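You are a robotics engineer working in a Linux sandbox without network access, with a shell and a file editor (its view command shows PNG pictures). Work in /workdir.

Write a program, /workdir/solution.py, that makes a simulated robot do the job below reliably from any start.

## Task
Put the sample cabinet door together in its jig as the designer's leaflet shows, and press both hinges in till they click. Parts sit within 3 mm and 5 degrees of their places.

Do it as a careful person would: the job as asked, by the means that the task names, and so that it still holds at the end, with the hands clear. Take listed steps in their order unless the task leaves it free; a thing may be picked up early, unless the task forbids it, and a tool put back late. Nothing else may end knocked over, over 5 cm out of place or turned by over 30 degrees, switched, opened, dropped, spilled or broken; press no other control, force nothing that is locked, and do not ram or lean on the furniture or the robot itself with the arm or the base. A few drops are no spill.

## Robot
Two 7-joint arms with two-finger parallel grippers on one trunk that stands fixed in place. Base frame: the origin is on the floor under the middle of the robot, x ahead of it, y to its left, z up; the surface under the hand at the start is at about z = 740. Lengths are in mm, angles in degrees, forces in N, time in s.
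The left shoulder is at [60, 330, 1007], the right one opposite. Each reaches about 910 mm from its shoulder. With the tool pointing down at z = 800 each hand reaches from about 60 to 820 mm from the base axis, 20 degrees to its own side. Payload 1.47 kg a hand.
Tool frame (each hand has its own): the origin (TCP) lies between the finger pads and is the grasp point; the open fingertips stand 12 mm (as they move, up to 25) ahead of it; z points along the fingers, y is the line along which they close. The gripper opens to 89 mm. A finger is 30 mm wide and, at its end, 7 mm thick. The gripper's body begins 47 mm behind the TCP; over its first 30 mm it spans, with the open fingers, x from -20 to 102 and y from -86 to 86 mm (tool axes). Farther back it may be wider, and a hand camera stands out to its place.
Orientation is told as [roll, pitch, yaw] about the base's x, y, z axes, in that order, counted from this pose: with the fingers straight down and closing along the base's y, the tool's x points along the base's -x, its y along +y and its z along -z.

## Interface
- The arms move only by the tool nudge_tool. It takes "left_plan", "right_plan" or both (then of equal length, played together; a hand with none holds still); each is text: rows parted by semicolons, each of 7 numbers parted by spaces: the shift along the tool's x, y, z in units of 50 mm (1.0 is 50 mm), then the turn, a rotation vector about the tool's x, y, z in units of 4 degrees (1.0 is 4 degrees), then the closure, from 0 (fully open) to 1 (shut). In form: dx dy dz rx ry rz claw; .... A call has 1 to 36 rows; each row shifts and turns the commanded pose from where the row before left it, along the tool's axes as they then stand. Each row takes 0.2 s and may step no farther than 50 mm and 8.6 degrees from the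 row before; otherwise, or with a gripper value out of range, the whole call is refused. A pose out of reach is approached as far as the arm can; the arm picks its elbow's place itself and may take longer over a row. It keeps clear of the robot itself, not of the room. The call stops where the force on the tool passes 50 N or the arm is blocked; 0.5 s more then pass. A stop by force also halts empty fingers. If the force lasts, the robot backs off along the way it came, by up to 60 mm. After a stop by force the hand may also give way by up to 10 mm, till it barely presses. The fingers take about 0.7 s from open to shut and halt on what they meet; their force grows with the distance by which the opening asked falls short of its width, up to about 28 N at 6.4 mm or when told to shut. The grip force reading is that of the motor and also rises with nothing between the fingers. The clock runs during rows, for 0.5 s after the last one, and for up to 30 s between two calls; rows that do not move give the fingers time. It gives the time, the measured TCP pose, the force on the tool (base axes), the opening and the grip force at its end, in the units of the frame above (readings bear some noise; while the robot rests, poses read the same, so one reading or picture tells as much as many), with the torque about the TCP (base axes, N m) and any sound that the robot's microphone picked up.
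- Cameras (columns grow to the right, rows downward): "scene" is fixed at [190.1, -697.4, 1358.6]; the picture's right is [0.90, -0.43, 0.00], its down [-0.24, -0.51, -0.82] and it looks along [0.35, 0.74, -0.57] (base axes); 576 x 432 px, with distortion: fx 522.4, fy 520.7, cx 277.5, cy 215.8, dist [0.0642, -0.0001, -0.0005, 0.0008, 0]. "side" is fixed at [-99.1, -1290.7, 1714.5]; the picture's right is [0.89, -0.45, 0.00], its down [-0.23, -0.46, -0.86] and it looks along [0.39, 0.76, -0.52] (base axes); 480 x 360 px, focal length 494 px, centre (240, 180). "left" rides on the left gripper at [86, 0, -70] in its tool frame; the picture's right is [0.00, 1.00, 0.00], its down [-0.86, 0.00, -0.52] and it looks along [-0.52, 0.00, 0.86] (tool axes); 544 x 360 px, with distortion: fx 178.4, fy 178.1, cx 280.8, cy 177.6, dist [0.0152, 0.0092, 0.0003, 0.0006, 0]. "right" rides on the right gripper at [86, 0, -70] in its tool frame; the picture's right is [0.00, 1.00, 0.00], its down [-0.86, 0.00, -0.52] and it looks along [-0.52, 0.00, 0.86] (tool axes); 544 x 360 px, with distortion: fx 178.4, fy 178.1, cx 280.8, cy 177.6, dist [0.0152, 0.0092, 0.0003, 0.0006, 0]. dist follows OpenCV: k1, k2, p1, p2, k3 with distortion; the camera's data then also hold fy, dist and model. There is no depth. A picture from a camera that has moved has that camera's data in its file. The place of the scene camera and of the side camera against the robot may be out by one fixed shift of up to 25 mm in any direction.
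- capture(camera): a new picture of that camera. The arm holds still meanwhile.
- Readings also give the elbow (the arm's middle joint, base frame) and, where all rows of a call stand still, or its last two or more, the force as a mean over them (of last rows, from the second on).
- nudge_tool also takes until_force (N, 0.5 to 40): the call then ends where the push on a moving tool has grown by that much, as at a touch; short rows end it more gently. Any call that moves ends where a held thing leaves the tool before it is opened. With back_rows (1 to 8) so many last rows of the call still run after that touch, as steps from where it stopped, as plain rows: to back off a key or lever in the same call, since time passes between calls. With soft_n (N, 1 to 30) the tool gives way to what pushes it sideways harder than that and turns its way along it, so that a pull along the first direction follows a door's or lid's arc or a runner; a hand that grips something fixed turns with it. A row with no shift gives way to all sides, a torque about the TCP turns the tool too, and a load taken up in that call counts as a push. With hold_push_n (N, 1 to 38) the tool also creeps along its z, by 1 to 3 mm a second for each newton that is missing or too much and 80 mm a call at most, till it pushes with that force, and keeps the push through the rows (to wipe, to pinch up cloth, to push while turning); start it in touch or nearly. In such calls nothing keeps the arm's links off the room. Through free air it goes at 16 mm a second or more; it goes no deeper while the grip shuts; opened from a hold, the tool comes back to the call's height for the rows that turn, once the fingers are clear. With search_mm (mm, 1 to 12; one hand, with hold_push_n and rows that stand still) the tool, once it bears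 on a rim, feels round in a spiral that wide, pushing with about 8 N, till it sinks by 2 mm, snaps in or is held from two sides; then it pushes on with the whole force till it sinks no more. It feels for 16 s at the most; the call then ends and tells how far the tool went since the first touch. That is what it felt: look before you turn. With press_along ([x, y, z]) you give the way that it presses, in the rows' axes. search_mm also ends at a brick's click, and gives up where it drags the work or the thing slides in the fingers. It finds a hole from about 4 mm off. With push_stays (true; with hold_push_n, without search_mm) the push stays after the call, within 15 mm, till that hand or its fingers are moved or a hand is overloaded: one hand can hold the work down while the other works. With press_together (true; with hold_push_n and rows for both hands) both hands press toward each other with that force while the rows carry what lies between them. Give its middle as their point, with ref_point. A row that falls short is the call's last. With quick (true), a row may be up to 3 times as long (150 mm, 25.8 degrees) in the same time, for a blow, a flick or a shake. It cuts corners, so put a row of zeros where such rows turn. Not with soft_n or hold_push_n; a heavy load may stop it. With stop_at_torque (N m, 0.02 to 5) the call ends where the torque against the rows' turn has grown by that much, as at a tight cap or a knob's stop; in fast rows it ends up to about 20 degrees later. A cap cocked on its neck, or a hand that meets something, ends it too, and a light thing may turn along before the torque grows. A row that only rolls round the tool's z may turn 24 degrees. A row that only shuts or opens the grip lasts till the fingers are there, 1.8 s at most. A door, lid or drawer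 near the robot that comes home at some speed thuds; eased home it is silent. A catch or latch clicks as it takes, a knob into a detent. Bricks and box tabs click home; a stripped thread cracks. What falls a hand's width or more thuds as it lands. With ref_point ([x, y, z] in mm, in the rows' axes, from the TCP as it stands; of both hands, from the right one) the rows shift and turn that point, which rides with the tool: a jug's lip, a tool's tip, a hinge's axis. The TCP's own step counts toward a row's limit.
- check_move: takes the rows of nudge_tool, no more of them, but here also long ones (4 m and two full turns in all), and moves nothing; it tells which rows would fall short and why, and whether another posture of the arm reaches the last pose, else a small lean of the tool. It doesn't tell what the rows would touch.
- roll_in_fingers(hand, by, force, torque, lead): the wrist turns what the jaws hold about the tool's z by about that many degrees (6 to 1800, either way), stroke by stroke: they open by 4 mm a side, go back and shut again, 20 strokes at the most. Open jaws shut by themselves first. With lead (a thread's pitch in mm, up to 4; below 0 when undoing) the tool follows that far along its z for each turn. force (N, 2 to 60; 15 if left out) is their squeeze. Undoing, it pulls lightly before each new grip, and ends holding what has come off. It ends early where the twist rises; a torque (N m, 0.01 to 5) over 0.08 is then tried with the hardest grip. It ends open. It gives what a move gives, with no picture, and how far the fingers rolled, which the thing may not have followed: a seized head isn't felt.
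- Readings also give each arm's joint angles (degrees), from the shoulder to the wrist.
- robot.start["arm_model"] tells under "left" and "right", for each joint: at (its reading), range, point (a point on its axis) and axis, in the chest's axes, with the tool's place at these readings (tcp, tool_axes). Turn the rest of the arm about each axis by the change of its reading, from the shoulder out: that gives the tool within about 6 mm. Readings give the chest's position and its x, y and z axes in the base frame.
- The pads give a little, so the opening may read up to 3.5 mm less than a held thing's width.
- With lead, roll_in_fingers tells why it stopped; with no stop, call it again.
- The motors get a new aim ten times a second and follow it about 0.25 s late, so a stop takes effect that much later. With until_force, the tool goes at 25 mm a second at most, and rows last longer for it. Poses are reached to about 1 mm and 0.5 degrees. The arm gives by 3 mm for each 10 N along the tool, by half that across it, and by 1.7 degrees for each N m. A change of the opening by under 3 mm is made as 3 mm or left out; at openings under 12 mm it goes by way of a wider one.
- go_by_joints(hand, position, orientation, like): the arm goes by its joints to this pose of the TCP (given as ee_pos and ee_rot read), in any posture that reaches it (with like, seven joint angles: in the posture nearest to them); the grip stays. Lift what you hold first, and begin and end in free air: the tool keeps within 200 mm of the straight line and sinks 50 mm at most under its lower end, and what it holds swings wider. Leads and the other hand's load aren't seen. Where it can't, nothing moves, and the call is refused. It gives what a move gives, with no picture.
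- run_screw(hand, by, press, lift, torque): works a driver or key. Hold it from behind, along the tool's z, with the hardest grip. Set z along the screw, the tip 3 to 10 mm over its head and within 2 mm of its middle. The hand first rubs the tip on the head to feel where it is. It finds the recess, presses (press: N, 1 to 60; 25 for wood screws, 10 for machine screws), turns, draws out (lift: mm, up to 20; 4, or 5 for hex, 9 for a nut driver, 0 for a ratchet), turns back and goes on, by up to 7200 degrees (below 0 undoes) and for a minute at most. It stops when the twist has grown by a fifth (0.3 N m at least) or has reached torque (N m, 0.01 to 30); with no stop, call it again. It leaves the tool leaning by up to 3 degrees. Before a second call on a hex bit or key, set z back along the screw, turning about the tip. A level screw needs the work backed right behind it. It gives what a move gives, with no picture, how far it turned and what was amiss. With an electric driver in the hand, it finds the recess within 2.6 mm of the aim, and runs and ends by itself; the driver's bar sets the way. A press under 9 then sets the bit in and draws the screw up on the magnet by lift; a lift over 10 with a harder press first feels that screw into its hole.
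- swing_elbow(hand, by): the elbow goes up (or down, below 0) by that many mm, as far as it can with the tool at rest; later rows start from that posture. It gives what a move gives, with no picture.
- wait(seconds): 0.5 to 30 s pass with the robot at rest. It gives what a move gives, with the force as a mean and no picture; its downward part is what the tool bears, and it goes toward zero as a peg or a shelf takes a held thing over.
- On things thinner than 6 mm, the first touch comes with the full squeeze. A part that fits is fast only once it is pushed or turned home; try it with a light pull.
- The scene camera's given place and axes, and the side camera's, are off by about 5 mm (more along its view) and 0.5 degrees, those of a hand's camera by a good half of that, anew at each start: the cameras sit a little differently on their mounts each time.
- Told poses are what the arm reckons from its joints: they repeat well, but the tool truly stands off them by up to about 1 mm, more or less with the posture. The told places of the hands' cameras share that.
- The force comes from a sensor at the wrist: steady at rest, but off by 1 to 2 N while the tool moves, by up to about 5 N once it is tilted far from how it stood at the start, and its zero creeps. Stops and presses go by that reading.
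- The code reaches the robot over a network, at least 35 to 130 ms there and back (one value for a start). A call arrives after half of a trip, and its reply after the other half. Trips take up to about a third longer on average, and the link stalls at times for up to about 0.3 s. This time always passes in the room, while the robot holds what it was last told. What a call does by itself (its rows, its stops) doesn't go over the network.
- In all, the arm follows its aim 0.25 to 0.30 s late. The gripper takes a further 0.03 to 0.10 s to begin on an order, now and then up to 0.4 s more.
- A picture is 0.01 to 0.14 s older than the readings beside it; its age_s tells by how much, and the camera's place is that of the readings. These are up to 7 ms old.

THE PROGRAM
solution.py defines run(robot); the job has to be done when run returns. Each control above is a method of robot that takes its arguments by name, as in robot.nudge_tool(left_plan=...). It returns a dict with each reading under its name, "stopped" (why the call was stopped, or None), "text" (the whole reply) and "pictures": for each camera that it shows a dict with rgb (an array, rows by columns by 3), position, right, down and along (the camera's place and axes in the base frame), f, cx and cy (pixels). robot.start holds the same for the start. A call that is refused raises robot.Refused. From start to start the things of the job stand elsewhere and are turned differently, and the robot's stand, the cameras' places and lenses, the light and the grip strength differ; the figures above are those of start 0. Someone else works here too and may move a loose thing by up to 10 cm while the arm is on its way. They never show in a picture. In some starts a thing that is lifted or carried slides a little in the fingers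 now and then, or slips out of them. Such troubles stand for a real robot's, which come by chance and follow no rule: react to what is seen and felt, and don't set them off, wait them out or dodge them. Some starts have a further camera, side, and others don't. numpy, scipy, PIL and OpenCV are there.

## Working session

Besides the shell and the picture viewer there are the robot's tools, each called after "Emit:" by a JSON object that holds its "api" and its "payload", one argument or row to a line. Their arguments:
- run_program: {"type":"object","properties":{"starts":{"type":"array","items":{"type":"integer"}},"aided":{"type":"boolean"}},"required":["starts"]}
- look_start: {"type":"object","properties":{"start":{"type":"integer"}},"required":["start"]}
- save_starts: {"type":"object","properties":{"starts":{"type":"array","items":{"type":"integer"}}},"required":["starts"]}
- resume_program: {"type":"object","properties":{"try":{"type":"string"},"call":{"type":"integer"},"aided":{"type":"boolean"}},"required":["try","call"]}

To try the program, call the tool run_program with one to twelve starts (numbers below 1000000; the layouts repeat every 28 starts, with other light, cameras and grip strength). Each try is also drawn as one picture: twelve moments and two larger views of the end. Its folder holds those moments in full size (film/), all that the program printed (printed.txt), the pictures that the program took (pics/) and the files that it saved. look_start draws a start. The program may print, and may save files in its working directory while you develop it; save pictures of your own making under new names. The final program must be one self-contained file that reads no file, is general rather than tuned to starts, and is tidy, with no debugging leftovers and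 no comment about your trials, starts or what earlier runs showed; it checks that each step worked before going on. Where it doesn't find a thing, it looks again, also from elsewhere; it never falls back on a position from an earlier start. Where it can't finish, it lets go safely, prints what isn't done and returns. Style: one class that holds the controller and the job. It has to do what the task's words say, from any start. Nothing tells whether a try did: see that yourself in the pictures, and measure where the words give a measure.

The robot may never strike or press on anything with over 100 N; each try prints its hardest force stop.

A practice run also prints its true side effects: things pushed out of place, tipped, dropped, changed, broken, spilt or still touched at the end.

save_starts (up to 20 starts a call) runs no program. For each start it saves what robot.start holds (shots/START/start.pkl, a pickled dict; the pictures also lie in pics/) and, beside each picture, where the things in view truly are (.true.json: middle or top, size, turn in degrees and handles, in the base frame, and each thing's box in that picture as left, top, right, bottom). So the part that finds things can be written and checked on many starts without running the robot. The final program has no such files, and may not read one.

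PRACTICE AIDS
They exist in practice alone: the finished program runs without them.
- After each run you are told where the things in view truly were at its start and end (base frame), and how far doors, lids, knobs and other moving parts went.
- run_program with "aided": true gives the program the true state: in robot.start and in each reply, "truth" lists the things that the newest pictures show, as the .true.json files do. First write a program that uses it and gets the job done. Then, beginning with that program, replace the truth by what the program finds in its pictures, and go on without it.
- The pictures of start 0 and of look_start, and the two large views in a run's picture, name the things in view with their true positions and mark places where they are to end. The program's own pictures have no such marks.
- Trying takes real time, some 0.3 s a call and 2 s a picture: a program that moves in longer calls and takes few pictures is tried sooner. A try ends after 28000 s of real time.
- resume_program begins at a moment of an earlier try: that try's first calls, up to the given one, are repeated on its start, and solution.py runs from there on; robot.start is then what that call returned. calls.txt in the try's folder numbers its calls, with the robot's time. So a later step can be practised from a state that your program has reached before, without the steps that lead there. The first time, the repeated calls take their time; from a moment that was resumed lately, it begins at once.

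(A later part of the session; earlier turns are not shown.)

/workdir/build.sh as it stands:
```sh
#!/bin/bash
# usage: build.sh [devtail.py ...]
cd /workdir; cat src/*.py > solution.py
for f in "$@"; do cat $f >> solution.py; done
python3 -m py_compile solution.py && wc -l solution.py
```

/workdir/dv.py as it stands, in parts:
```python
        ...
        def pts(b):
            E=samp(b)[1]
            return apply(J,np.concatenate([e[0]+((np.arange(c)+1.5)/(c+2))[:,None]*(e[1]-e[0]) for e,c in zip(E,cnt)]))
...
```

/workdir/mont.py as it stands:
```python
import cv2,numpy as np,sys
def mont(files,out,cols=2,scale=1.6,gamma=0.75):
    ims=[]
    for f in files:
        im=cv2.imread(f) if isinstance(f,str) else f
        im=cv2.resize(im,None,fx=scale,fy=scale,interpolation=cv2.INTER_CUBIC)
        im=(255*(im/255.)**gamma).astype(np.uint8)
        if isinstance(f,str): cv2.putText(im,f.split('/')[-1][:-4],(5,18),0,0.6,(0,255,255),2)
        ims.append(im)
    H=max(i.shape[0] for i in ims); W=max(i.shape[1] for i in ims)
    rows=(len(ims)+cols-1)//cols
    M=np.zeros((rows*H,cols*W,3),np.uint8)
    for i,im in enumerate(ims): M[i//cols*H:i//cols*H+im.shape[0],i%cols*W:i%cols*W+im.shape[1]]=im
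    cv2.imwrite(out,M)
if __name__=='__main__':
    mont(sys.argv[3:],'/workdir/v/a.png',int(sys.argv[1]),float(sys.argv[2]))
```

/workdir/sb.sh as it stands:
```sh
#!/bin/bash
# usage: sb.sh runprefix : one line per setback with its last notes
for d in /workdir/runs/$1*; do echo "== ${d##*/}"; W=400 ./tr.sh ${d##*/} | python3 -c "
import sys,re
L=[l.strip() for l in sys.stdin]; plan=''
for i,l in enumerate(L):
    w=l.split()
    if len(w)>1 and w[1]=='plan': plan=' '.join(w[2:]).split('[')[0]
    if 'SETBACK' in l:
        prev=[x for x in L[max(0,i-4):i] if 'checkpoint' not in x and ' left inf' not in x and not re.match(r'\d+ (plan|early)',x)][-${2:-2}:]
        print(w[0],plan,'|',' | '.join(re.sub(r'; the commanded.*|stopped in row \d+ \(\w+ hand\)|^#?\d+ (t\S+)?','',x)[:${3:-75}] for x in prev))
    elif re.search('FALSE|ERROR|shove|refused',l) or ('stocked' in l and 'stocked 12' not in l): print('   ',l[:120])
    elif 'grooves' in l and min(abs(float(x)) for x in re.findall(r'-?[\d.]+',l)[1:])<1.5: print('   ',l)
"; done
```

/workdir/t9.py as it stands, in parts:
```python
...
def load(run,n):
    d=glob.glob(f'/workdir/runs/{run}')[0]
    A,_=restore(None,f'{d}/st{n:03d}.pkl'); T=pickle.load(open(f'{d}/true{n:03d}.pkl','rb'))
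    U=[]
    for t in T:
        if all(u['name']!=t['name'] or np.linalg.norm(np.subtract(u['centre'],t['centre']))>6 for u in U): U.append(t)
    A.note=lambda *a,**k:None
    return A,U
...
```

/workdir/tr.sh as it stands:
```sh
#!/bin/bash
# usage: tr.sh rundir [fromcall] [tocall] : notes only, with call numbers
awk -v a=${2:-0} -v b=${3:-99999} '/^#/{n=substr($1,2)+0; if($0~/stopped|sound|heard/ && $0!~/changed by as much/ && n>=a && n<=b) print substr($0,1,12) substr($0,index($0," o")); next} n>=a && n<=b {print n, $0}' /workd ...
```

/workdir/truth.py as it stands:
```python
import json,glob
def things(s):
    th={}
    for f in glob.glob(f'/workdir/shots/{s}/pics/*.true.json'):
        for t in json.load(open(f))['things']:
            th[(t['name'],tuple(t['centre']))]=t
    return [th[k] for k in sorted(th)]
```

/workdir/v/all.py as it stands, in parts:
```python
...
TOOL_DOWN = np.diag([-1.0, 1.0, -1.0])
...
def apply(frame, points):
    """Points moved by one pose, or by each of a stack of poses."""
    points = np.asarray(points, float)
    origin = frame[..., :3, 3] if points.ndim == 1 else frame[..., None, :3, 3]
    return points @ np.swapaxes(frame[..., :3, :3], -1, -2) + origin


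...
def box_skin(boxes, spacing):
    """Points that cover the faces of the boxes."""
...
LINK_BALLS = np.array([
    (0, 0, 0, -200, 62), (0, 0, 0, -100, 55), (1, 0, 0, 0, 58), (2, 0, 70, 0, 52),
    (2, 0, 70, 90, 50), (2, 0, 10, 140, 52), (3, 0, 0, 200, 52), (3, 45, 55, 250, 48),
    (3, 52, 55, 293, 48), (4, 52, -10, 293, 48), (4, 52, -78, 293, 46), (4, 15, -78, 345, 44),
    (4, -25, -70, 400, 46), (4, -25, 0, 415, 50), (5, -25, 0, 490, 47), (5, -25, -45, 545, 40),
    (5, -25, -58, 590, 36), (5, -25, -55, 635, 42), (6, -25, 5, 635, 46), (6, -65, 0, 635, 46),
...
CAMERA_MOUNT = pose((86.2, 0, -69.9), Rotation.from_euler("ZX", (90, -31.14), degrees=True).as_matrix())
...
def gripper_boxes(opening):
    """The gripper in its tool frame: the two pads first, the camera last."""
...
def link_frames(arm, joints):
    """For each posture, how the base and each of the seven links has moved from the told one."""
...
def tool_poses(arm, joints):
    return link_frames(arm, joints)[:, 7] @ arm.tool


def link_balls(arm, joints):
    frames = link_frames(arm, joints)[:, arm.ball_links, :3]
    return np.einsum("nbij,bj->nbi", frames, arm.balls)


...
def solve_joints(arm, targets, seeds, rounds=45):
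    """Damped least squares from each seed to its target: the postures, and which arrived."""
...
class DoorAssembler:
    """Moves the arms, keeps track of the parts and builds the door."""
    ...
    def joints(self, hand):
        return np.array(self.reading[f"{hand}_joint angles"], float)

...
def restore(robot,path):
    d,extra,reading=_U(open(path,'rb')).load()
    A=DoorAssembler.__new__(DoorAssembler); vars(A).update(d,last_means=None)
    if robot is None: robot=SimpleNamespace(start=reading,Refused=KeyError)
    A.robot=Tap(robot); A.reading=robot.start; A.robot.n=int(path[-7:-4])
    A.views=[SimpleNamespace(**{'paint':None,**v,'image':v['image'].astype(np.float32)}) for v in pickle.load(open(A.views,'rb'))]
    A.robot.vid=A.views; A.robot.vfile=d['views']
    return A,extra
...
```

```bash
cd /workdir && cat > t23.py <<'E'
exec(open('dv.py').read())
A,_=restore(None,'runs/044_start81/ck680.pkl')
rows=pickle.load(open('v/rows.pkl','rb'))
R=[r for i,r in enumerate(rows) if r[6] is not None and rows[i-1][1]==r[1]-1 and rows[i-1][2]==r[2]=='right' and r[5]<16]
arm=A.arms['right']
P=np.array([r[6] for r in R]); Q=np.array([r[4] for r in R]); dq=np.array([r[5] for r in R])
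T=tool_poses(arm,Q); J,ok=solve_joints(arm,T,P)
d=np.abs(J-Q).max(1); step=np.abs(Q-P)[:,:6].max(1)
for lo,hi in ((0,10),(10,20),(20,30),(30,40),(40,55)):
    m=ok&(step>=lo)&(step<hi); print(lo,hi,m.sum(),'dls',np.percentile(d[m],[25,50,75,90]),'like',np.percentile(dq[m],[25,50,75,90]))
m=dq>=8
print(np.c_[Q,dq,d,step][m][:40].round())
E
python3 t23.py
```

```text
0 10 254 dls [0.01 0.2  0.58 2.51] like [0. 1. 2. 3.]
10 20 452 dls [0.12 0.55 2.77 8.17] like [1. 1. 2. 4.]
20 30 1590 dls [ 0.84  2.96  7.79 12.52] like [1. 1. 2. 4.]
30 40 1562 dls [ 1.22  4.85  9.63 16.6 ] like [0. 1. 2. 3.]
40 55 660 dls [ 2.34  6.5  12.98 20.93] like [1. 1. 2. 3.]
[[  -7.    3.   31.   92. -112.   59.  -48.   14.    3.   27.]
 [  50.    2.    4.  110.   23.  -11.  -42.   11.   11.   25.]
 [  15.   -5.   -2.  142.   90.   14.   76.    8.    1.   44.]
 [  10.   -4.   22.  145.  -21.   36.  -71.   10.    0.   39.]
 [  37.    4.    8.  146.   -1.   29.  105.    8.    1.   29.]
 [ -10.    4.   -6.  151.    1.   25.  -77.    8.    0.   17.]
 [ -12.   -4.   11.  124.    1.   60. -152.   11.    1.   28.]
 [ -17.   -5.    8.  115.  -19.   78. -151.    8.    0.   26.]
 [ -12.   -4.   10.  124.    1.   60. -152.   10.    0.   20.]
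 [  13.    1.    8.  144.   -1.   34.   22.    8.    5.   14.]
 [ -12.   -4.   11.  124.    1.   60. -152.   11.    1.   28.]
 [ -12.   -4.   10.  124.    1.   60. -152.   11.    1.   28.]
 [  21.   25.   -8.  126.   25.  -11.  139.    8.    3.   38.]
 [  39.   -4.    8.  151.   42.  -27.  -28.   10.   19.   25.]
 [  40.    3.    3.  112.  -44.   40.   72.    8.    1.   29.]
 [  26.   -4.    8.  124.    1.   60.   55.    9.    0.   29.]
 [  27.   -3.    8.  124.    1.   60.   55.    8.    1.   44.]
 [  27.   -3.    8.  124.    0.   60.   55.    8.    1.   30.]
 [  26.   -4.    9.  124.    0.   59.   55.    9.    2.   30.]
 [  27.   -3.    8.  123.    0.   60.   55.    8.    1.   30.]
 [  29.    4.   -9.  114.    1.   62.  110.    9.    3.   26.]
 [  31.    4.  -10.  114.    1.   62.  110.   10.    3.   29.]
 [ -11.   39.   20.   94. -141.  -13.   35.    8.   22.   30.]
 [  57.   -1.  -11.  129.   40.   15.   27.    9.    2.   41.]
 [  -6.   39.   22.   95. -148.   -6.   56.   10.   20.   31.]
 [ -12.   -4.   10.  124.    1.   60. -152.   10.    1.   28.]
 [ -12.   -4.   11.  124.    1.   60. -152.   11.    1.   28.]
 [ -12.   -4.   11.  124.    1.   60. -152.   11.    1.   28.]
 [ -12.   -4.   10.  124.    1.   60. -152.   11.    1.   28.]
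 [ -12.   -4.   11.  124.    1.   60. -152.   11.    1.   28.]
 [ -12.   -4.   10.  124.    1.   60. -152.   11.    1.   28.]
 [ -12.   -4.   10.  124.    1.   60. -152.   11.    1.   28.]
 [ -12.   -4.   11.  124.    1.   60. -152.   11.    1.   28.]
 [ -12.   -4.   10.  124.    1.   59. -152.   11.    1.   28.]
 [ -13.   -4.   11.  124.    1.   60. -152.   11.    1.   28.]
 [ -12.   -4.   10.  124.    1.   60. -152.   11.    1.   28.]
 [  10.   26.  -11.  127.  -16.  -14. -101.   13.   32.   37.]
 [ -13.   -4.   11.  124.    1.   60. -152.   11.    1.   28.]
 [  32.   -3.  -10.  146.   -3.   17.   55.   10.    1.   33.]
 [  39.    2.  -31.  134.    2.   36.  -65.   13.    2.   26.]]
```

```bash
cd /workdir && cat > t24.py <<'E'
exec(open('dv.py').read())
A,_=restore(None,'runs/044_start81/ck680.pkl')
rows=pickle.load(open('v/rows.pkl','rb'))
bad=[];good=[]
for i,r in enumerate(rows):
    if r[6] is None or not(rows[i-1][1]==r[1]-1 and rows[i-1][2]==r[2]): continue
    if r[7] and r[5]<15 and rows[i+1][2]==r[2] and rows[i+1][1]==r[1]+1 and not rows[i+1][7]: bad.append((r[2],r[6],rows[i+1][4]))
    if r[5]<6: good.append((r[2],r[6],r[4]))
a=np.array([76,3,-46,157,43,-49,-20.]); b=np.array([68.9,33,-40.5,142.2,34.5,-68.5,10.4]); L=lambda f:a+(b-a)*f
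bad+=[('right',L(0),L(1)),('right',L(.1),L(1)),('right',L(.2),L(1)),('right',L(0),L(.9))]
good=[('right',L(.3),L(1)),('right',L(0),L(.8)),('right',L(.4),L(1))]+good
skin=box_skin(gripper_boxes(30),15)
def paths(m):
    h,a,b=m; arm=A.arms[h]; P=np.linspace(a,b,13); T=tool_poses(arm,P)
    fr=link_frames(arm,P); pts=np.einsum("njab,jb->nja", fr[:, :7, :3, :3], arm.points) + fr[:, :7, :3, 3]
    B=link_balls(arm,P)
    return dict(tcp=T[:,2,3],grip=apply(T,skin)[...,2].min(1),cam=apply(T,CAMERA_MOUNT[:3,3])[...,2],
       wrist=(B[:,18:,2]-LINK_BALLS[18:,4]).min(1),fore=(B[:,14:,2]-LINK_BALLS[14:,4]).min(1),j5=pts[:,4,2],j7=pts[:,6,2],fl=apply(T,[0,0,-150])[...,2],el=pts[:,3,2])
G=[paths(m) for m in good]; B=[paths(m) for m in bad]
pickle.dump((good,bad,G,B),open('v/gb.pkl','wb'))
for d in G+B:
    d['hand']=np.minimum(d['grip'],d['wrist']); d['all']=np.minimum(d['grip'],d['fore'])
for k in ('grip','cam','wrist','fore','j5','j7','fl','hand','all'):
    for name,f in (('tcp',lambda d:min(d['tcp'][0],d['tcp'][-1])-d[k].min()),('own0+tcp',lambda d:min(d[k][0],d['tcp'][0],d['tcp'][-1])-d[k].min()),
                   ('shifted',lambda d:min(d[k][0],d[k][0]+d['tcp'][-1]-d['tcp'][0])-d[k].min()),('ends',lambda d:min(d[k][0],d[k][-1])-d[k].min())):
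        g=np.array([f(d) for d in G]); b=np.array([f(d) for d in B])
        print(k,name,'good',np.percentile(g,[90,99,99.9,100]).round(),'bad',np.percentile(b,[0,10,25,50,90]).round(),'ex',g[:3].round(),b[-4:].round())
E
python3 t24.py
```

```text
grip tcp good [ 35.  61.  86. 103.] bad [26. 27. 32. 35. 59.] ex [51. 26. 56.] [30. 38. 45. 26.]
grip own0+tcp good [31. 43. 64. 86.] bad [ 0.  0.  0. 10. 40.] ex [16.  0. 17.] [ 4. 12. 15.  0.]
grip shifted good [ 2. 13. 28. 34.] bad [-17.  -2.   0.   0.  25.] ex [16.  0. 17.] [ 4. 12. 15.  0.]
grip ends good [ 0.  4. 13. 21.] bad [0. 0. 0. 0. 3.] ex [0. 0. 0.] [0. 0. 0. 0.]
cam tcp good [-41.  17.  54.  78.] bad [-110. -105.  -96.  -70.  -25.] ex [ -94. -106.  -89.] [-106. -105. -100. -106.]
cam own0+tcp good [-41.   2.  39.  60.] bad [-110. -105.  -96.  -70.  -25.] ex [ -94. -106.  -89.] [-106. -105. -100. -106.]
cam shifted good [ 20.  53.  83. 101.] bad [-34.  -5.   0.   0.  15.] ex [ 7.  0. 11.] [0. 0. 3. 0.]
cam ends good [ 0.  5. 20. 45.] bad [0. 0. 0. 0. 2.] ex [0. 0. 0.] [0. 0. 0. 0.]
wrist tcp good [-42.  76. 151. 183.] bad [-114. -100.  -81.  -51.  120.] ex [113.  71. 118.] [ 91.  99. 107.  81.]
wrist own0+tcp good [-42.  47.  79. 156.] bad [-114. -100.  -81.  -51.   89.] ex [60. 56. 53.] [76. 71. 66. 66.]
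wrist shifted good [  8.  54.  84. 126.] bad [-32.   0.   0.   5.  76.] ex [60. 56. 53.] [76. 71. 66. 66.]
wrist ends good [0. 0. 3. 8.] bad [0. 0. 0. 0. 0.] ex [0. 0. 0.] [0. 0. 0. 0.]
fore tcp good [-38.  85. 180. 255.] bad [-114.  -89.  -78.  -17.  121.] ex [113.  71. 118.] [ 91.  99. 107.  81.]
fore own0+tcp good [-38.  47.  86. 135.] bad [-114.  -89.  -78.  -17.   83.] ex [58. 47. 53.] [68. 65. 62. 57.]
fore shifted good [  8.  55.  82. 138.] bad [-32.   0.   0.  15.  73.] ex [58. 47. 53.] [68. 65. 62. 57.]
fore ends good [0. 0. 3. 8.] bad [0. 0. 0. 0. 0.] ex [0. 0. 0.] [0. 0. 0. 0.]
j5 tcp good [-135.   28.  106.  139.] bad [-220. -200. -157. -117.   74.] ex [66. 24. 71.] [44. 52. 60. 34.]
j5 own0+tcp good [-135.    0.   56.  106.] bad [-220. -200. -157. -117.   74.] ex [58. 24. 52.] [44. 52. 60. 34.]
j5 shifted good [ 19.  65.  98. 130.] bad [-48.   0.   8.  41.  75.] ex [58. 54. 52.] [74. 69. 64. 64.]
j5 ends good [0. 0. 1. 4.] bad [0. 0. 0. 0. 0.] ex [0. 0. 0.] [0. 0. 0. 0.]
j7 tcp good [-87.   0.  26.  40.] bad [-150. -136. -119.  -92.   -1.] ex [ -8. -44.  -3.] [-30. -22. -14. -38.]
j7 own0+tcp good [-87.   0.   4.  31.] bad [-150. -136. -119.  -92.   -1.] ex [ -8. -44.  -3.] [-30. -22. -14. -38.]
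j7 shifted good [ 6. 44. 64. 90.] bad [-30.   0.   0.   0.  40.] ex [31. 15. 30.] [29. 31. 32. 22.]
j7 ends good [0. 1. 5. 7.] bad [0. 0. 0. 0. 0.] ex [0. 0. 0.] [0. 0. 0. 0.]
fl tcp good [-87.   0.  26.  40.] bad [-150. -137. -120.  -92.   -1.] ex [ -8. -44.  -3.] [-30. -22. -14. -38.]
fl own0+tcp good [-87.   0.   4.  31.] bad [-150. -137. -120.  -92.   -1.] ex [ -8. -44.  -3.] [-30. -22. -14. -38.]
fl shifted good [ 6. 44. 64. 91.] bad [-30.   0.   0.   0.  40.] ex [31. 15. 30.] [29. 31. 32. 22.]
fl ends good [0. 1. 5. 7.] bad [0. 0. 0. 0. 0.] ex [0. 0. 0.] [0. 0. 0. 0.]
hand tcp good [ 35.  78. 151. 183.] bad [ 26.  29.  33.  36. 120.] ex [113.  71. 118.] [ 91.  99. 107.  81.]
hand own0+tcp good [ 31.  47.  80. 156.] bad [ 0.  0.  0. 26. 89.] ex [60. 45. 53.] [65. 71. 66. 55.]
hand shifted good [ 2. 17. 45. 62.] bad [-17.  -2.   0.   0.  73.] ex [60. 45. 53.] [65. 71. 66. 55.]
hand ends good [ 0.  4. 12. 21.] bad [0. 0. 0. 0. 1.] ex [0. 0. 0.] [0. 0. 0. 0.]
all tcp good [ 36.  86. 180. 255.] bad [ 26.  29.  33.  36. 121.] ex [113.  71. 118.] [ 91.  99. 107.  81.]
all own0+tcp good [ 31.  47.  86. 135.] bad [ 0.  0.  0. 26. 83.] ex [58. 45. 53.] [65. 65. 62. 55.]
all shifted good [ 2. 17. 51. 61.] bad [-17.  -2.   0.   0.  69.] ex [58. 45. 53.] [65. 65. 62. 55.]
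all ends good [ 0.  4. 12. 21.] bad [0. 0. 0. 0. 1.] ex [0. 0. 0.] [0. 0. 0. 0.]
```

```bash
cd /workdir && python3 - <<'E'
import pickle,numpy as np
good,bad,G,B=pickle.load(open('v/gb.pkl','rb'))
M=[(a.round().astype(int).tolist(),b.round().astype(int).tolist()) for h,a,b in bad[:-3] if h=='right']
print(len(M))
open('dev/exp2.py','w').write('MOVES=%r\n'%M+'''
import pickle
def run(robot):
    A=DoorAssembler(robot); h='right'; arm=A.arms[h]; log=[]
    def go(q):
        T=tool_poses(arm,np.array(q,float)[None])[0]; q0=A.joints(h)
        ang=Rotation.from_matrix(T[:3,:3]@TOOL_DOWN).as_euler('xyz',degrees=True)
        try:
            A.reading=robot.go_by_joints(hand=h,position=T[:3,3].tolist(),orientation=ang.tolist(),like=q.tolist())
            d=np.abs(A.joints(h)-q).max()
        except robot.Refused as e: d=999
        log.append((q0,q,A.joints(h),d,A.reading['stopped'])); return d
    home=np.array([20,0,0,110,0,60,0.])
    def creep(q):
        for _ in range(25):
            c=A.joints(h); d=(np.abs(q-c)/(1,1,1,1,1,1,2)).max()
            go(c+(q-c)*min(1,18/max(d,1)))
            if d<=18: return
    def reach(q):
        c=A.joints(h); T=tool_poses(arm,np.linspace(c,q,15))
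        if T[:,2,3].min()<min(835,T[0,2,3],T[-1,2,3])-5: creep(home)
        creep(q)
    np.set_printoptions(suppress=True,precision=0,linewidth=170)
    for a,b in MOVES:
        a,b=np.array(a,float),np.array(b,float); out=[]
        if tool_poses(arm,np.array([a,b]))[:,2,3].max()>1300: continue
        for f,g in ((0,1),(0,.75),(.25,1),(0,.5),(.5,1),(.25,.75)):
            reach(a+(b-a)*f); out.append(go(a+(b-a)*g))
        print(b-a,np.array(out))
        pickle.dump(log,open('log.pkl','wb'))
''')
E
./build.sh dev/exp2.py
```

```text
22
2540 solution.py
```

Emit:
{"api": "run_program", "payload": {
  "starts": [81],
  "aided": true
}}

```text
start 81: the program ran to its end; ended at 690 s after 478 calls; force stops 1, the hardest at 59 N; side effects: none; picture: runs/046_start81/film.png
truly, at the start (base frame, mm): end rail middle [698.0, -188.0, 760.0], turned -36.0 degrees; middle rail middle [760.0, -203.0, 760.0], turned 166.0 degrees; end rail middle [689.0, -65.0, 760.0], turned 52.0 degrees; beadboard slat middle [485.0, 280.0, 769.0], turned -90.0 degrees; beadboard slat middle [593.0, 280.0, 769.0], turned -90.0 degrees; beadboard slat middle [755.0, 280.0, 769.0], turned -90.0 degrees; beadboard slat middle [539.0, 280.0, 769.0], turned -90.0 degrees; beadboard slat middle [647.0, 280.0, 769.0], turned -90.0 degrees; beadboard slat middle [701.0, 280.0, 769.0], turned -90.0 degrees; hinge stile middle [476.0, -59.0, 771.0], turned -83.0 degrees; barrel hinge middle [615.0, -409.0, 756.0], turned 93.0 degrees; barrel hinge middle [641.0, -323.0, 756.0], turned 133.0 degrees; knob stile middle [600.0, -30.0, 771.0], turned -90.0 degrees; door kit board middle [625.0, -30.0, 756.0], turned -90.0 degrees
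truly, at the end (base frame, mm): end rail middle [662.0, -140.0, 760.0], turned -39.0 degrees; middle rail middle [724.0, -158.0, 760.0], turned 164.0 degrees; end rail middle [659.0, -17.0, 760.0], turned 50.0 degrees; beadboard slat middle [469.0, 336.0, 769.0], turned -93.0 degrees; beadboard slat middle [577.0, 332.0, 769.0], turned -93.0 degrees; beadboard slat middle [739.0, 325.0, 769.0], turned -93.0 degrees; beadboard slat middle [523.0, 334.0, 769.0], turned -93.0 degrees; beadboard slat middle [631.0, 329.0, 769.0], turned -93.0 degrees; beadboard slat middle [685.0, 327.0, 769.0], turned -93.0 degrees; hinge stile middle [446.0, -2.0, 771.0], turned -85.0 degrees; barrel hinge middle [576.0, -412.0, 747.0], turned 89.0 degrees; barrel hinge middle [621.0, -296.0, 756.0], turned 130.0 degrees; knob stile middle [570.0, 23.0, 771.0], turned -93.0 degrees; door kit board middle [595.0, 21.0, 756.0], turned -93.0 degrees; door leaflet middle [942.0, -139.0, 873.0], turned -86.0 degrees
truly, parts that move: drink can ring pull turns from 0 (shut) to 100 (open) degrees: -0 at the start, -0 to -0 on the way, -0 at the end
[ 14.  18. -24.  12.  10. -25.  26.] [97.  2. 60.  2.  2.  2.]
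[ 19.   8.  -5.  -2.   3. -35. -51.] [0. 0. 1. 0. 0. 2.]
[ 24.   5.  -7.  -8.  44. -42.  50.] [1. 1. 1. 5. 0. 2.]
[   1.   15.   -7.   -4.   -5.   17. -263.] [2. 2. 1. 0. 1. 0.]
[ 46.   6. -14.  16. -17. -34. -50.] [1. 1. 1. 1. 1. 1.]
[-18.   0.   7. -10. -19.  47. -87.] [4. 2. 3. 2. 2. 1.]
[ 34.   0. -14.  37.  36. -39. 155.] [2. 1. 2. 0. 2. 1.]
[-13.  36.   4. -20.   9. -14.  34.] [89.  2.  1.  3.  2.  2.]
[  5.   5.  -5.  21.  -3. -33.  46.] [146.   2.   2.   1.   2.   2.]
[ 12. -16.  -2.  29.  19. -41. -54.] [0. 1. 1. 4. 1. 1.]
[  -4.  -22.   -7.   46.  -11.  -24. -110.] [1. 1. 0. 1. 0. 1.]
[ 13.   6.   2.  -4.  23. -35. -44.] [0. 2. 3. 3. 1. 2.]
[ 37.  -3.  -7.  19. -24. -28. 179.] [999.   2. 999.   2. 999.   2.]
[ 19.   8.  -5.  -3.   5. -34. -52.] [1. 1. 1. 1. 1. 0.]
[  7.  -1.   3.  -3. -11.   1.  94.] [6. 4. 2. 2. 2. 2.]
[ 14.  -3.  -6.   8.  22. -40. -85.] [0. 1. 0. 1. 1. 0.]
[  3.  33. -16. -20.  17. -18.  41.] [89.  2.  2.  0.  2.  2.]
[ 13.   3.  -5.  17.  47. -33. -53.] [ 1.  2.  3.  2. 10.  1.]
[ 14.  -8.  -7.  16.   2. -32. -41.] [2. 4. 4. 1. 1. 7.]
[ -7.  30.   6. -15.  -9. -19.  30.] [89.  2. 90.  3.  2.  2.]
```

```bash
cd /workdir && cat > t25.py <<'E'
exec(open('dv.py').read())
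A,_=restore(None,'runs/044_start81/ck680.pkl')
log=pickle.load(open('runs/046_start81/log.pkl','rb'))
skin=box_skin(gripper_boxes(88),15)
def paths(m):
    h,a,b=m; arm=A.arms[h]; P=np.linspace(a,b,13); T=tool_poses(arm,P)
    fr=link_frames(arm,P); pts=np.einsum("njab,jb->nja", fr[:, :7, :3, :3], arm.points) + fr[:, :7, :3, 3]
    B=link_balls(arm,P)
    d=dict(tcp=T[:,2,3],grip=apply(T,skin)[...,2].min(1),cam=apply(T,CAMERA_MOUNT[:3,3])[...,2],
       wrist=(B[:,18:,2]-LINK_BALLS[18:,4]).min(1),fore=(B[:,14:,2]-LINK_BALLS[14:,4]).min(1),j5=pts[:,4,2],j7=pts[:,6,2],el=pts[:,3,2])
    d['hand']=np.minimum(d['grip'],d['wrist']); d['all']=np.minimum(d['grip'],d['fore']); d['j5t']=np.minimum(d['j5'],d['tcp'])
    return d
out=[]
for q0,q,q1,d,st in log:
    p=paths(('right',q0,q))
    if d>40 or (p['j5'][0]-p['j5'][-1]>35 and q[5]<-40):
        out.append((d>40,'%3.0f'%d,q0.round().astype(int),q.round().astype(int),' '.join('%s %4.0f %4.0f'%(k,p[k][0],p[k][-1]) for k in ('tcp','grip','wrist','j5','el'))))
for o in sorted(out,key=lambda o:o[0]): print(*o[1:])
E
python3 t25.py
```

```text
  2 [ 61  20 -16 123  34 -38 -20] [ 72  34 -35 132  40 -57   2] tcp 1047  992 grip 1013  944 wrist  999  900 j5 1044  946 el 1265 1227
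  2 [ 61  20 -16 123  33 -38 -18] [ 69  29 -29 129  38 -50  -5] tcp 1048  997 grip 1013  956 wrist  998  926 j5 1043  972 el 1265 1241
  2 [ 67  29 -27 129  38 -51  -6] [ 76  38 -41 135  43 -63   8] tcp  997 1001 grip  956  943 wrist  926  881 j5  971  928 el 1241 1213
  2 [ 66  24 -24 126  35 -44 -11] [ 72  34 -35 132  40 -57   2] tcp 1015  992 grip  980  944 wrist  960  900 j5 1005  946 el 1254 1227
  1 [ 13  35   1 102  77 -16  34] [ 60  41 -14 118  59 -50 -15] tcp  884  895 grip  836  868 wrist  943  865 j5 1020  909 el 1216 1195
  1 [ 18  35  -5 102  77 -14  36] [ 48  40 -10 114  63 -42  -2] tcp  885  880 grip  837  846 wrist  944  888 j5 1019  932 el 1216 1200
  1 [ 26  37  -5 105  73 -24  21] [ 60  41 -14 118  59 -50 -15] tcp  874  895 grip  825  868 wrist  928  865 j5  989  909 el 1211 1195
  1 [ 36  38  -6 110  68 -33   9] [ 60  41 -14 118  59 -50 -15] tcp  872  895 grip  827  868 wrist  915  865 j5  959  909 el 1206 1195
  1 [ 27  36  -6 106  71 -24  24] [ 48  40 -10 114  63 -42  -2] tcp  873  880 grip  824  846 wrist  927  888 j5  987  932 el 1212 1200
  2 [  28   40  -27  109   -4  -25 -139] [ 62  40 -40 146  32 -64  16] tcp  908  919 grip  856  876 wrist  924  848 j5  971  895 el 1201 1205
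  1 [  28   40  -26  109   -4  -25 -139] [ 54  40 -36 137  23 -54 -23] tcp  908  898 grip  856  852 wrist  923  856 j5  971  903 el 1201 1204
  2 [ 39  41 -32 118   3 -34 -97] [ 62  40 -40 146  32 -64  16] tcp  894  919 grip  842  876 wrist  896  848 j5  943  895 el 1201 1205
  0 [  28   40  -26  109   -5  -25 -138] [ 45  40 -33 128  14 -44 -62] tcp  908  890 grip  857  830 wrist  924  871 j5  972  918 el 1201 1203
  1 [ 37  40 -31 118   4 -34 -99] [ 54  40 -36 137  23 -54 -23] tcp  894  898 grip  842  852 wrist  895  856 j5  943  903 el 1202 1204
  2 [ 81  -3 -43 161  25 -55 -24] [ 71  24 -40 146  32 -66   2] tcp 1013 1018 grip  979  964 wrist  965  912 j5 1010  959 el 1301 1258
  1 [ 75   6 -39 156  28 -59 -16] [ 68  33 -39 141  34 -69  10] tcp 1019 1007 grip  978  948 wrist  953  884 j5  998  931 el 1294 1230
  2 [ 72  15 -38 151  29 -62  -8] [ 68  33 -39 141  34 -69  10] tcp 1022 1007 grip  974  948 wrist  935  884 j5  981  931 el 1280 1230
  2 [ 76   6 -39 156  28 -58 -16] [ 71  24 -40 146  32 -66   2] tcp 1020 1018 grip  979  964 wrist  953  912 j5  999  959 el 1294 1258
 19 [ 20 -11  13 139  32 -44   0] [ 38   2  -4 135  36 -43 -13] tcp 1228 1127 grip 1163 1081 wrist 1107 1055 j5 1151 1099 el 1304 1298
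  1 [ 19   2  15 136  36 -44 -13] [ 37  10  -3 133  38 -42 -21] tcp 1127 1062 grip 1081 1028 wrist 1054 1016 j5 1098 1060 el 1298 1287
  2 [ 69  24 -34 129  41 -40 -37] [ 74  28 -39 145  39 -65  -2] tcp 1009 1000 grip  971  946 wrist  966  898 j5 1011  944 el 1258 1247
  2 [ 73  26 -38 134  41 -48 -24] [ 75  29 -40 150  38 -73  10] tcp 1001 1003 grip  962  945 wrist  939  883 j5  984  930 el 1252 1244
  1 [ 69  24 -34 129  41 -41 -36] [ 72  26 -38 140  40 -56 -13] tcp 1007  999 grip  969  952 wrist  963  917 j5 1008  963 el 1256 1250
  2 [ 72  25 -37 134  40 -48 -25] [ 74  28 -39 145  39 -65  -2] tcp 1002 1000 grip  963  946 wrist  940  898 j5  985  944 el 1253 1247
  7 [ 60   8  -9 137  35 -27 -18] [ 63   2 -19 155  22 -45 -28] tcp  981  985 grip  960  951 wrist 1006  968 j5 1050 1013 el 1289 1298
  2 [ 40   0   2 161  16 -51 -30] [ 66  25 -34 146  30 -64   0] tcp  983  990 grip  946  942 wrist  955  901 j5 1001  947 el 1300 1255
  2 [ 70   9 -32 156  21 -56 -19] [ 67  33 -38 141  34 -69  10] tcp  981 1003 grip  949  944 wrist  938  883 j5  983  929 el 1289 1230
  2 [ 65  16 -30 151  26 -60 -11] [ 67  33 -38 141  34 -69  10] tcp  983 1003 grip  944  944 wrist  921  883 j5  967  929 el 1275 1230
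  2 [ 64   8 -25 156  22 -55 -21] [ 66  25 -34 146  30 -64   0] tcp  981  990 grip  949  942 wrist  939  901 j5  985  947 el 1290 1255
  2 [ 78   4 -48 157  42 -49 -19] [ 71  26 -42 146  36 -63   2] tcp  975 1008 grip  951  957 wrist  959  909 j5 1004  955 el 1297 1254
  2 [ 72  18 -43 149  39 -58  -5] [ 69  33 -40 142  34 -68  10] tcp 1005 1001 grip  962  943 wrist  930  884 j5  976  931 el 1274 1231
  2 [ 73  11 -43 153  41 -54 -12] [ 71  26 -42 146  36 -63   2] tcp  994 1008 grip  961  957 wrist  946  909 j5  992  955 el 1288 1254
 97 [ 61  20 -16 123  34 -38 -19] [ 76  38 -41 135  43 -63   8] tcp 1046 1001 grip 1012  943 wrist  999  881 j5 1044  928 el 1265 1213
 60 [ 66  25 -24 126  36 -44 -11] [ 76  38 -41 135  43 -63   8] tcp 1015 1001 grip  979  943 wrist  958  881 j5 1003  928 el 1253 1213
 89 [ 70  -2 -32 161  25 -55 -23] [ 68  33 -39 141  34 -69  10] tcp 1014 1007 grip  979  948 wrist  965  884 j5 1010  931 el 1301 1230
146 [ 71  25 -36 129  41 -40 -36] [ 75  29 -40 150  38 -73  10] tcp 1009 1003 grip  970  945 wrist  964  883 j5 1009  930 el 1256 1244
999 [ 18  56   7  43 -33  75 -89] [ 55  54   0  61 -58  48  90] tcp  932  905 grip  911  885 wrist 1028  961 j5 1146 1062 el 1126 1137
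999 [ 26  56   9  47 -43  70 -43] [ 55  54   0  61 -58  48  90] tcp  929  905 grip  890  885 wrist 1014  961 j5 1126 1062 el 1127 1137
999 [ 37  56   2  51 -44  62   0] [ 55  54   0  61 -58  48  90] tcp  923  905 grip  879  885 wrist  998  961 j5 1104 1062 el 1129 1137
 89 [ 55   0 -13 161  17 -51 -31] [ 67  33 -38 141  34 -69  10] tcp  984 1003 grip  947  944 wrist  955  883 j5 1001  929 el 1300 1230
 89 [ 75   3 -45 157  43 -49 -20] [ 69  33 -40 142  34 -68  10] tcp  975 1001 grip  951  943 wrist  962  884 j5 1006  931 el 1298 1231
 90 [ 72  10 -42 153  41 -54 -13] [ 69  33 -40 142  34 -68  10] tcp  993 1001 grip  961  943 wrist  947  884 j5  992  931 el 1288 1231
```

```bash
cd /workdir && grep -n "ROOM\|on_table" src/*.py; grep -h "stopped" runs/0[34]*/trace.txt | sed 's/.* o[0-9.]* //; s/\[[^]]*\] dq [0-9]*/GOBY/; s/[0-9.]\+/N/g; s/left\|right/H/g' | cut -c1-170 | sort | uniq -c | sort -rn | head -20; grep -c "stopped" runs/0[34]*/trace.txt | head -0; grep -H "stopped" runs/0[34]*/trace.txt | grep -v "changed by as much" | cut -d: -f1 | uniq -c
```

```text
src/e_shapes.py:33:ROOM = np.array([
src/f_find.py:86:def on_table(jig, points):
src/f_find.py:100:    return on_table(jig, frames[..., :3, 3]) & (on_door | (middle[..., 2] - extent[..., 2] < 50))
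src/f_find.py:373:              if on_table(jig, spots.mean(0))]
src/m_control.py:105:        return np.concatenate([self.jig @ ROOM, TRUNK, self.fixtures(), self.leaflet,
src/n_plan.py:132:        ways, obstacles = ways[on_table(self.jig, middle + 2 * ways)], self.obstacles(without=part)
src/o_handle.py:5:        return np.concatenate([self.jig @ ROOM[:2], shift(x=10) @ self.leaflet, self.fixtures(),
     35 stopped in row N (H hand): the force on the tool changed by as much as was asked; the commanded pose now lies on the row's line, as far along as the tool got
     19 GOBY stopped (H hand): the force on the tool passed its limit at N N (the readings are from after the stop); the commanded pose is now the measured one
      6 stopped in row N (H hand): the held thing H the tool; the commanded pose is now the measured one
      4 GOBY heard: thud stopped (H hand): the held thing H the tool; the commanded pose is now the measured one
      2 GOBY stopped (H hand): the held thing H the tool; the commanded pose is now the measured one
      2 runs/034_start54/trace.txt
      1 runs/035_start59/trace.txt
      1 runs/035_start63/trace.txt
      2 runs/035_start65/trace.txt
      3 runs/035_start77/trace.txt
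      1 runs/040_start105/trace.txt
     19 runs/044_start81/trace.txt
      2 runs/044_start82/trace.txt
```

```bash
cd /workdir && ./sb.sh 044_start73 2 70; ./sb.sh 044_start56 2 70
```

```text
== 044_start73
    30 stocked 10 19s
    92 -- refused go_by_joints it found no way there; nothing moved
128 right rail the middle rail 4.38  | INJECT drop rail [-36. 18. 147.] |  o58.8 heard: thud
    159 FALSE slat [804. 328. 773.] 4.44
    178 shove push rail [-40. 69.28 0. ] left
181  | shove push rail [-40. 69.28 0. ] left
    213 FALSE slat [804. 328. 773.] 4.77
    227 -- refused go_by_joints it found no way there; nothing moved
274 left slat the teal slat of row 1 5.04  | INJECT drop slat [-129. 5. 143.] |  o22.1 heard: thud
368 left slat the cream slat of row 1 10.28  | INJECT drop slat [-36. -18. 207.] |  o22.1 heard: thud
    418 -- refused go_by_joints it found no way there; nothing moved
623 left hinge stile None 1.16  | grip1 1.05 [-0.02 0. -0.22 0.35 -0. -0.16] T[-0.5 1.1 -1.8] tilt 0/0 | grip1 1.05 [-0.03 -0. -0.15 -0.11 -0.01 0.01] T[-0.5 0.2 -1.8] tilt 0/
707 left hinge stile None 1.16  | pick 40.00 1.00 [0.15 0.27 0.19] -0.02 | pick 0 1.00 [0.25 0.13 -0.25] -0.02
== 044_start56
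    30 stocked 11 20s
282 left slat the teal slat of row 2 1.76  | INJECT drop slat [-39. 134. 215.] |  o22.1 heard: thud
340 left slat the teal slat of row 2 1.68  | INJECT drop slat [20. 107. 210.] |  o22.1 heard: thud
442 left slat the teal slat of row 2 2.78  | pick 40.00 0.39 [2.51 0.42 0.93] -1.85
860 left hinge stile None 1.16  | pick 0 1.00 [0.76 -1.63 0.9 ] 0.03 | INJECT drop hinge stile [-159. -22. 84.]
```

```bash
cd /workdir && cat runs/044_start73/printed.txt | cut -c1-200; tail -1 runs/044_start73/calls.txt; W=130 ./tr.sh 044_start73 560 2000 | grep -v "feel\|press \|checkpoint\| pick \|grip[12]\|sight" | cut -c1-140 | head -70
```

```text
Not in place: the teal slat of row 3, the cream slat of row 3, the hinge stile, the left hinge, the right hinge
1687 4604.4 s go_by_joints
570 left 1.54
573 staged 1.00
573 early slat None None
573 early slat None None
573 plan left hinge stile None 1.16 [1.16 0. 0. ] 0.00 22.00 [0. -0. -1. 0. 0. 16.86] [0. 0.]
586 left 1.15
589 staged 1.00
589 early slat None None
589 early slat None None
589 plan left hinge stile None 1.16 [1.16 0. 0. ] 0.00 22.00 [-0. -0. -1. -0. 0. 16.86] [0. 0.]
602 left 1.35
605 staged 1.00
605 early slat None None
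605 early slat None None
605 plan left hinge stile None 1.16 [1.16 0. 0. ] 0.00 22.00 [-0. -0. -1. -0. 0. 16.86] [0. 0.]
618 left inf
623 SETBACK
665 jig moved [0.46 -0.12 -0.06 0. 0. 0. ] [0.7 0.7]
665 in seat the teal slat of row 3 0.04
665 in seat the cream slat of row 3 0.31
665 stock [('hinge stile', ([506., 75., 772.]), ([0., 0.])), ('slat', ([603., -7., 757.]), ([0. , 1.71])), ('slat', ([558., -5., 7
665 stocked 12 1s
665 early slat None None
665 early slat None None
665 plan left hinge stile None 1.18 [1.16 0. 0.02] 0.00 22.00 [0. -0. -1. 0. 0. 16.86] [0. 0.]
681 left 1.40
684 staged 1.00
684 early slat None None
684 early slat None None
684 plan left hinge stile None 1.16 [1.16 0. 0. ] 0.00 22.00 [0. -0. -1. 0. 0. 16.86] [0. 0.]
697 left 1.47
700 staged 1.00
700 early slat None None
700 early slat None None
700 plan left hinge stile None 1.16 [1.16 0. 0. ] 0.00 22.00 [0. -0. -1. 0. 0. 16.86] [0. 0.]
707 left inf
707 SETBACK
751 jig moved [3.56 -0.16 0.54 0. 0. -0. ] [0.76 0.76]
751 in seat the teal slat of row 3 0.00
751 in seat the cream slat of row 3 0.29
751 stock [('hinge stile', ([507., 60., 774.]), ([0., 0.])), ('slat', ([604., -8., 757.]), ([0.01, 2.58])), ('slat', ([559., -6., 
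751 stocked 12 2s
751 early slat None None
751 early slat None None
751 plan left hinge stile None 1.80 [1.71 0.07 0.02] 0.00 22.00 [-0. 0.34 -0.94 -0. -8.57 23.55] [0. 0.]
768 left 0.41
771 staged 1.00
771 early slat None None
771 early slat None None
771 plan left hinge stile None 1.87 [1.79 0.07 0.01] 0.00 22.00 [0. 0.34 -0.94 0. 6.43 23.55] [0. 0.]
784 left 0.41
787 staged 1.00
787 early slat None None
787 early slat None None
787 plan left hinge stile None 1.85 [1.79 0.06 0.01] 0.00 22.00 [0. 0.34 -0.94 0. 6.43 23.55] [0. 0.]
800 left 0.37
803 staged 1.00
803 early slat None None
803 early slat None None
803 plan left hinge stile None 1.86 [1.79 0.06 0. ] 0.00 22.00 [0. 0.34 -0.94 0. 6.43 23.55] [0. 0.]
816 left 0.68
819 staged 1.00
819 early slat None None
819 early slat None None
819 plan left hinge stile None 1.85 [1.79 0.05 0. ] 0.00 22.00 [0. 0.34 -0.94 0. 6.43 23.55] [0. 0.]
832 left 0.42
835 staged 1.00
835 early slat None None
835 early slat None None
835 plan left hinge stile None 1.85 [1.79 0.05 0. ] 0.00 22.00 [0. 0.34 -0.94 0. 6.43 23.55] [0. 0.]
```

```bash
cd /workdir && cat runs/044_start56/printed.txt | cut -c1-200; tail -1 runs/044_start56/calls.txt; tail -3 runs/044_start56/trace.txt | cut -c1-200; ls -d runs/04*
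```

```text
Not in place: the teal slat of row 2, the teal slat of row 3, the cream slat of row 3, the hinge stile, the left hinge, the right hinge
1864 4836.8 s go_by_joints
   > staged 1.00
#1863 t4835/9963 go_by left  p[445.9, 133.0, 1028.6] F[0.7, 1.1, -0.5] M[-0.17, 0.14, 0.0] o33.6 [ 26  -9   1 116   0  72 117] dq 1
#1864 t4837/9965 go_by left  p[330.1, 260.3, 1159.4] F[0.8, 0.9, -0.2] M[-0.13, 0.14, 0.0] o33.6 [ 14 -35   0 116   0  99 104] dq 0
runs/040_start105
runs/041_start105
runs/042_start105
runs/043_start105
runs/044_start56
runs/044_start70
runs/044_start73
runs/044_start74
runs/044_start78
runs/044_start81
runs/044_start82
runs/044_start83
runs/045_start81
runs/046_start81
```

```bash
cd /workdir && W=400 ./tr.sh 044_start73 368 575 | grep -v "feel\|press \|checkpoint\| pick \|grip[12]\|sight\|early" | cut -c1-330 | head -40; echo; W=400 ./tr.sh 044_start56 440 560 | grep -v "feel\|press \|checkpoint\| pick \|grip[12]\|sight\|early" | cut -c1-330 | head -30; python3 mont.py 2 0.8 runs/044_start73/film/*11*.png runs/044_start56/film/*11*.png; ls runs/044_start73/film
```

```text
368 SETBACK
407 jig moved [-0.08 0.01 -0.22 0. 0. 0. ] [0.76 0.76]
407 in seat the cream slat of row 1 0.00
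407 stock [('hinge stile', ([504., 15., 771.]), ([0., 0.])), ('slat', ([698., 330., 769.]), ([0. , 4.18])), ('slat', ([752., 330., 769.]), ([0. , 3.95])), ('slat', ([805., 330., 769.]), ([1.57, 0.02])), ('slat', ([603., -7., 757.]), ([0. , 0.87])), ('slat', ([557., -5., 752.]), ([0.57, 0. ])), ('hinge', ([588., -285., 756.]), ([
407 stocked 12 8s
407 plan left slat the cream slat of row 1 11.54 [2.59 0.84 8.12] 50 8.00 [0. 0.5 -0.87 0. 11.9 25.14] [0. 3.95]
418 -- refused go_by_joints it found no way there; nothing moved
433 left 0.37
464 pressed 0.01
464 plan left slat the cream slat of row 2 4.91 [2.43 1.75 0.74] 0 8.00 [0. -0.34 -0.94 0. 20.67 23.37] [0. 4.18]
490 left -0.20
493 seated 0.99
493 plan left slat the teal slat of row 2 13.18 [1.73 11.35 0.11] 0 8.00 [0. -0. -1. 0. 0. 24.87] [1.57 0.02]
520 left -1.22
523 seated 1.00
523 plan left hinge stile None 1.20 [1.16 0. 0.04] 0.00 22.00 [-0. -0. -1. -0. 0. 16.86] [0. 0.]
538 left 1.04
541 staged 1.00
541 plan left hinge stile None 1.16 [1.16 0. 0. ] 0.00 22.00 [0. -0. -1. 0. 0. 16.86] [0. 0.]
554 left 1.38
557 staged 1.00
557 plan left hinge stile None 1.16 [1.16 0. 0. ] 0.00 22.00 [0. -0. -1. 0. 0. 16.86] [0. 0.]
570 left 1.54
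573 staged 1.00
573 plan left hinge stile None 1.16 [1.16 0. 0. ] 0.00 22.00 [0. -0. -1. 0. 0. 16.86] [0. 0.]

442 left inf
442 SETBACK
488 jig moved [-0.05 0.02 0.12 0. -0. 0. ] [0.76 0.76]
488 in seat the teal slat of row 2 0.48
488 stock [('hinge stile', ([456., 17., 772.]), ([0., 0.])), ('slat', ([539., 330., 768.]), ([0. , 4.16])), ('slat', ([667., 145., 765.]), ([1.77, 0.05])), ('slat', ([526., 151., 752.]), ([0.98, 0. ])), ('hinge', ([663., -268., 756.]), ([0., 0.])), ('hinge', ([678., -103., 756.]), ([0.4, 0. ]))]
488 stocked 12 8s
488 plan left hinge stile None 1.17 [1.16 0. 0.01] 0.00 22.00 [0. -0. -1. 0. 0. 16.86] [0. 0.]
504 left 1.74
507 staged 1.00
507 plan left hinge stile None 1.16 [1.16 0. 0. ] 0.00 22.00 [-0. -0. -1. -0. 0. 16.86] [0. 0.]
520 left 1.77
523 staged 1.00
523 plan right hinge stile None 1.16 [1.16 0. 0. ] 0.00 22.00 [0. -0. -1. 0. 0. 16.86] [0. 0.]
539 left 1.15
542 staged 1.00
542 plan left hinge stile None 1.16 [1.16 0. 0. ] 0.00 22.00 [-0. -0. -1. -0. 0. 16.86] [0. 0.]
557 left 1.62
560 staged 1.00
560 plan right hinge stile None 1.16 [1.16 0. 0. ] 0.00 22.00 [0. -0. -1. 0. 0. 16.86] [0. 0.]
00_0s.png
01_112s.png
02_177s.png
03_375s.png
04_602s.png
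05_1122s.png
06_1416s.png
07_1984s.png
08_2495s.png
09_3463s.png
10_4077s.png
11_4604s.png
```

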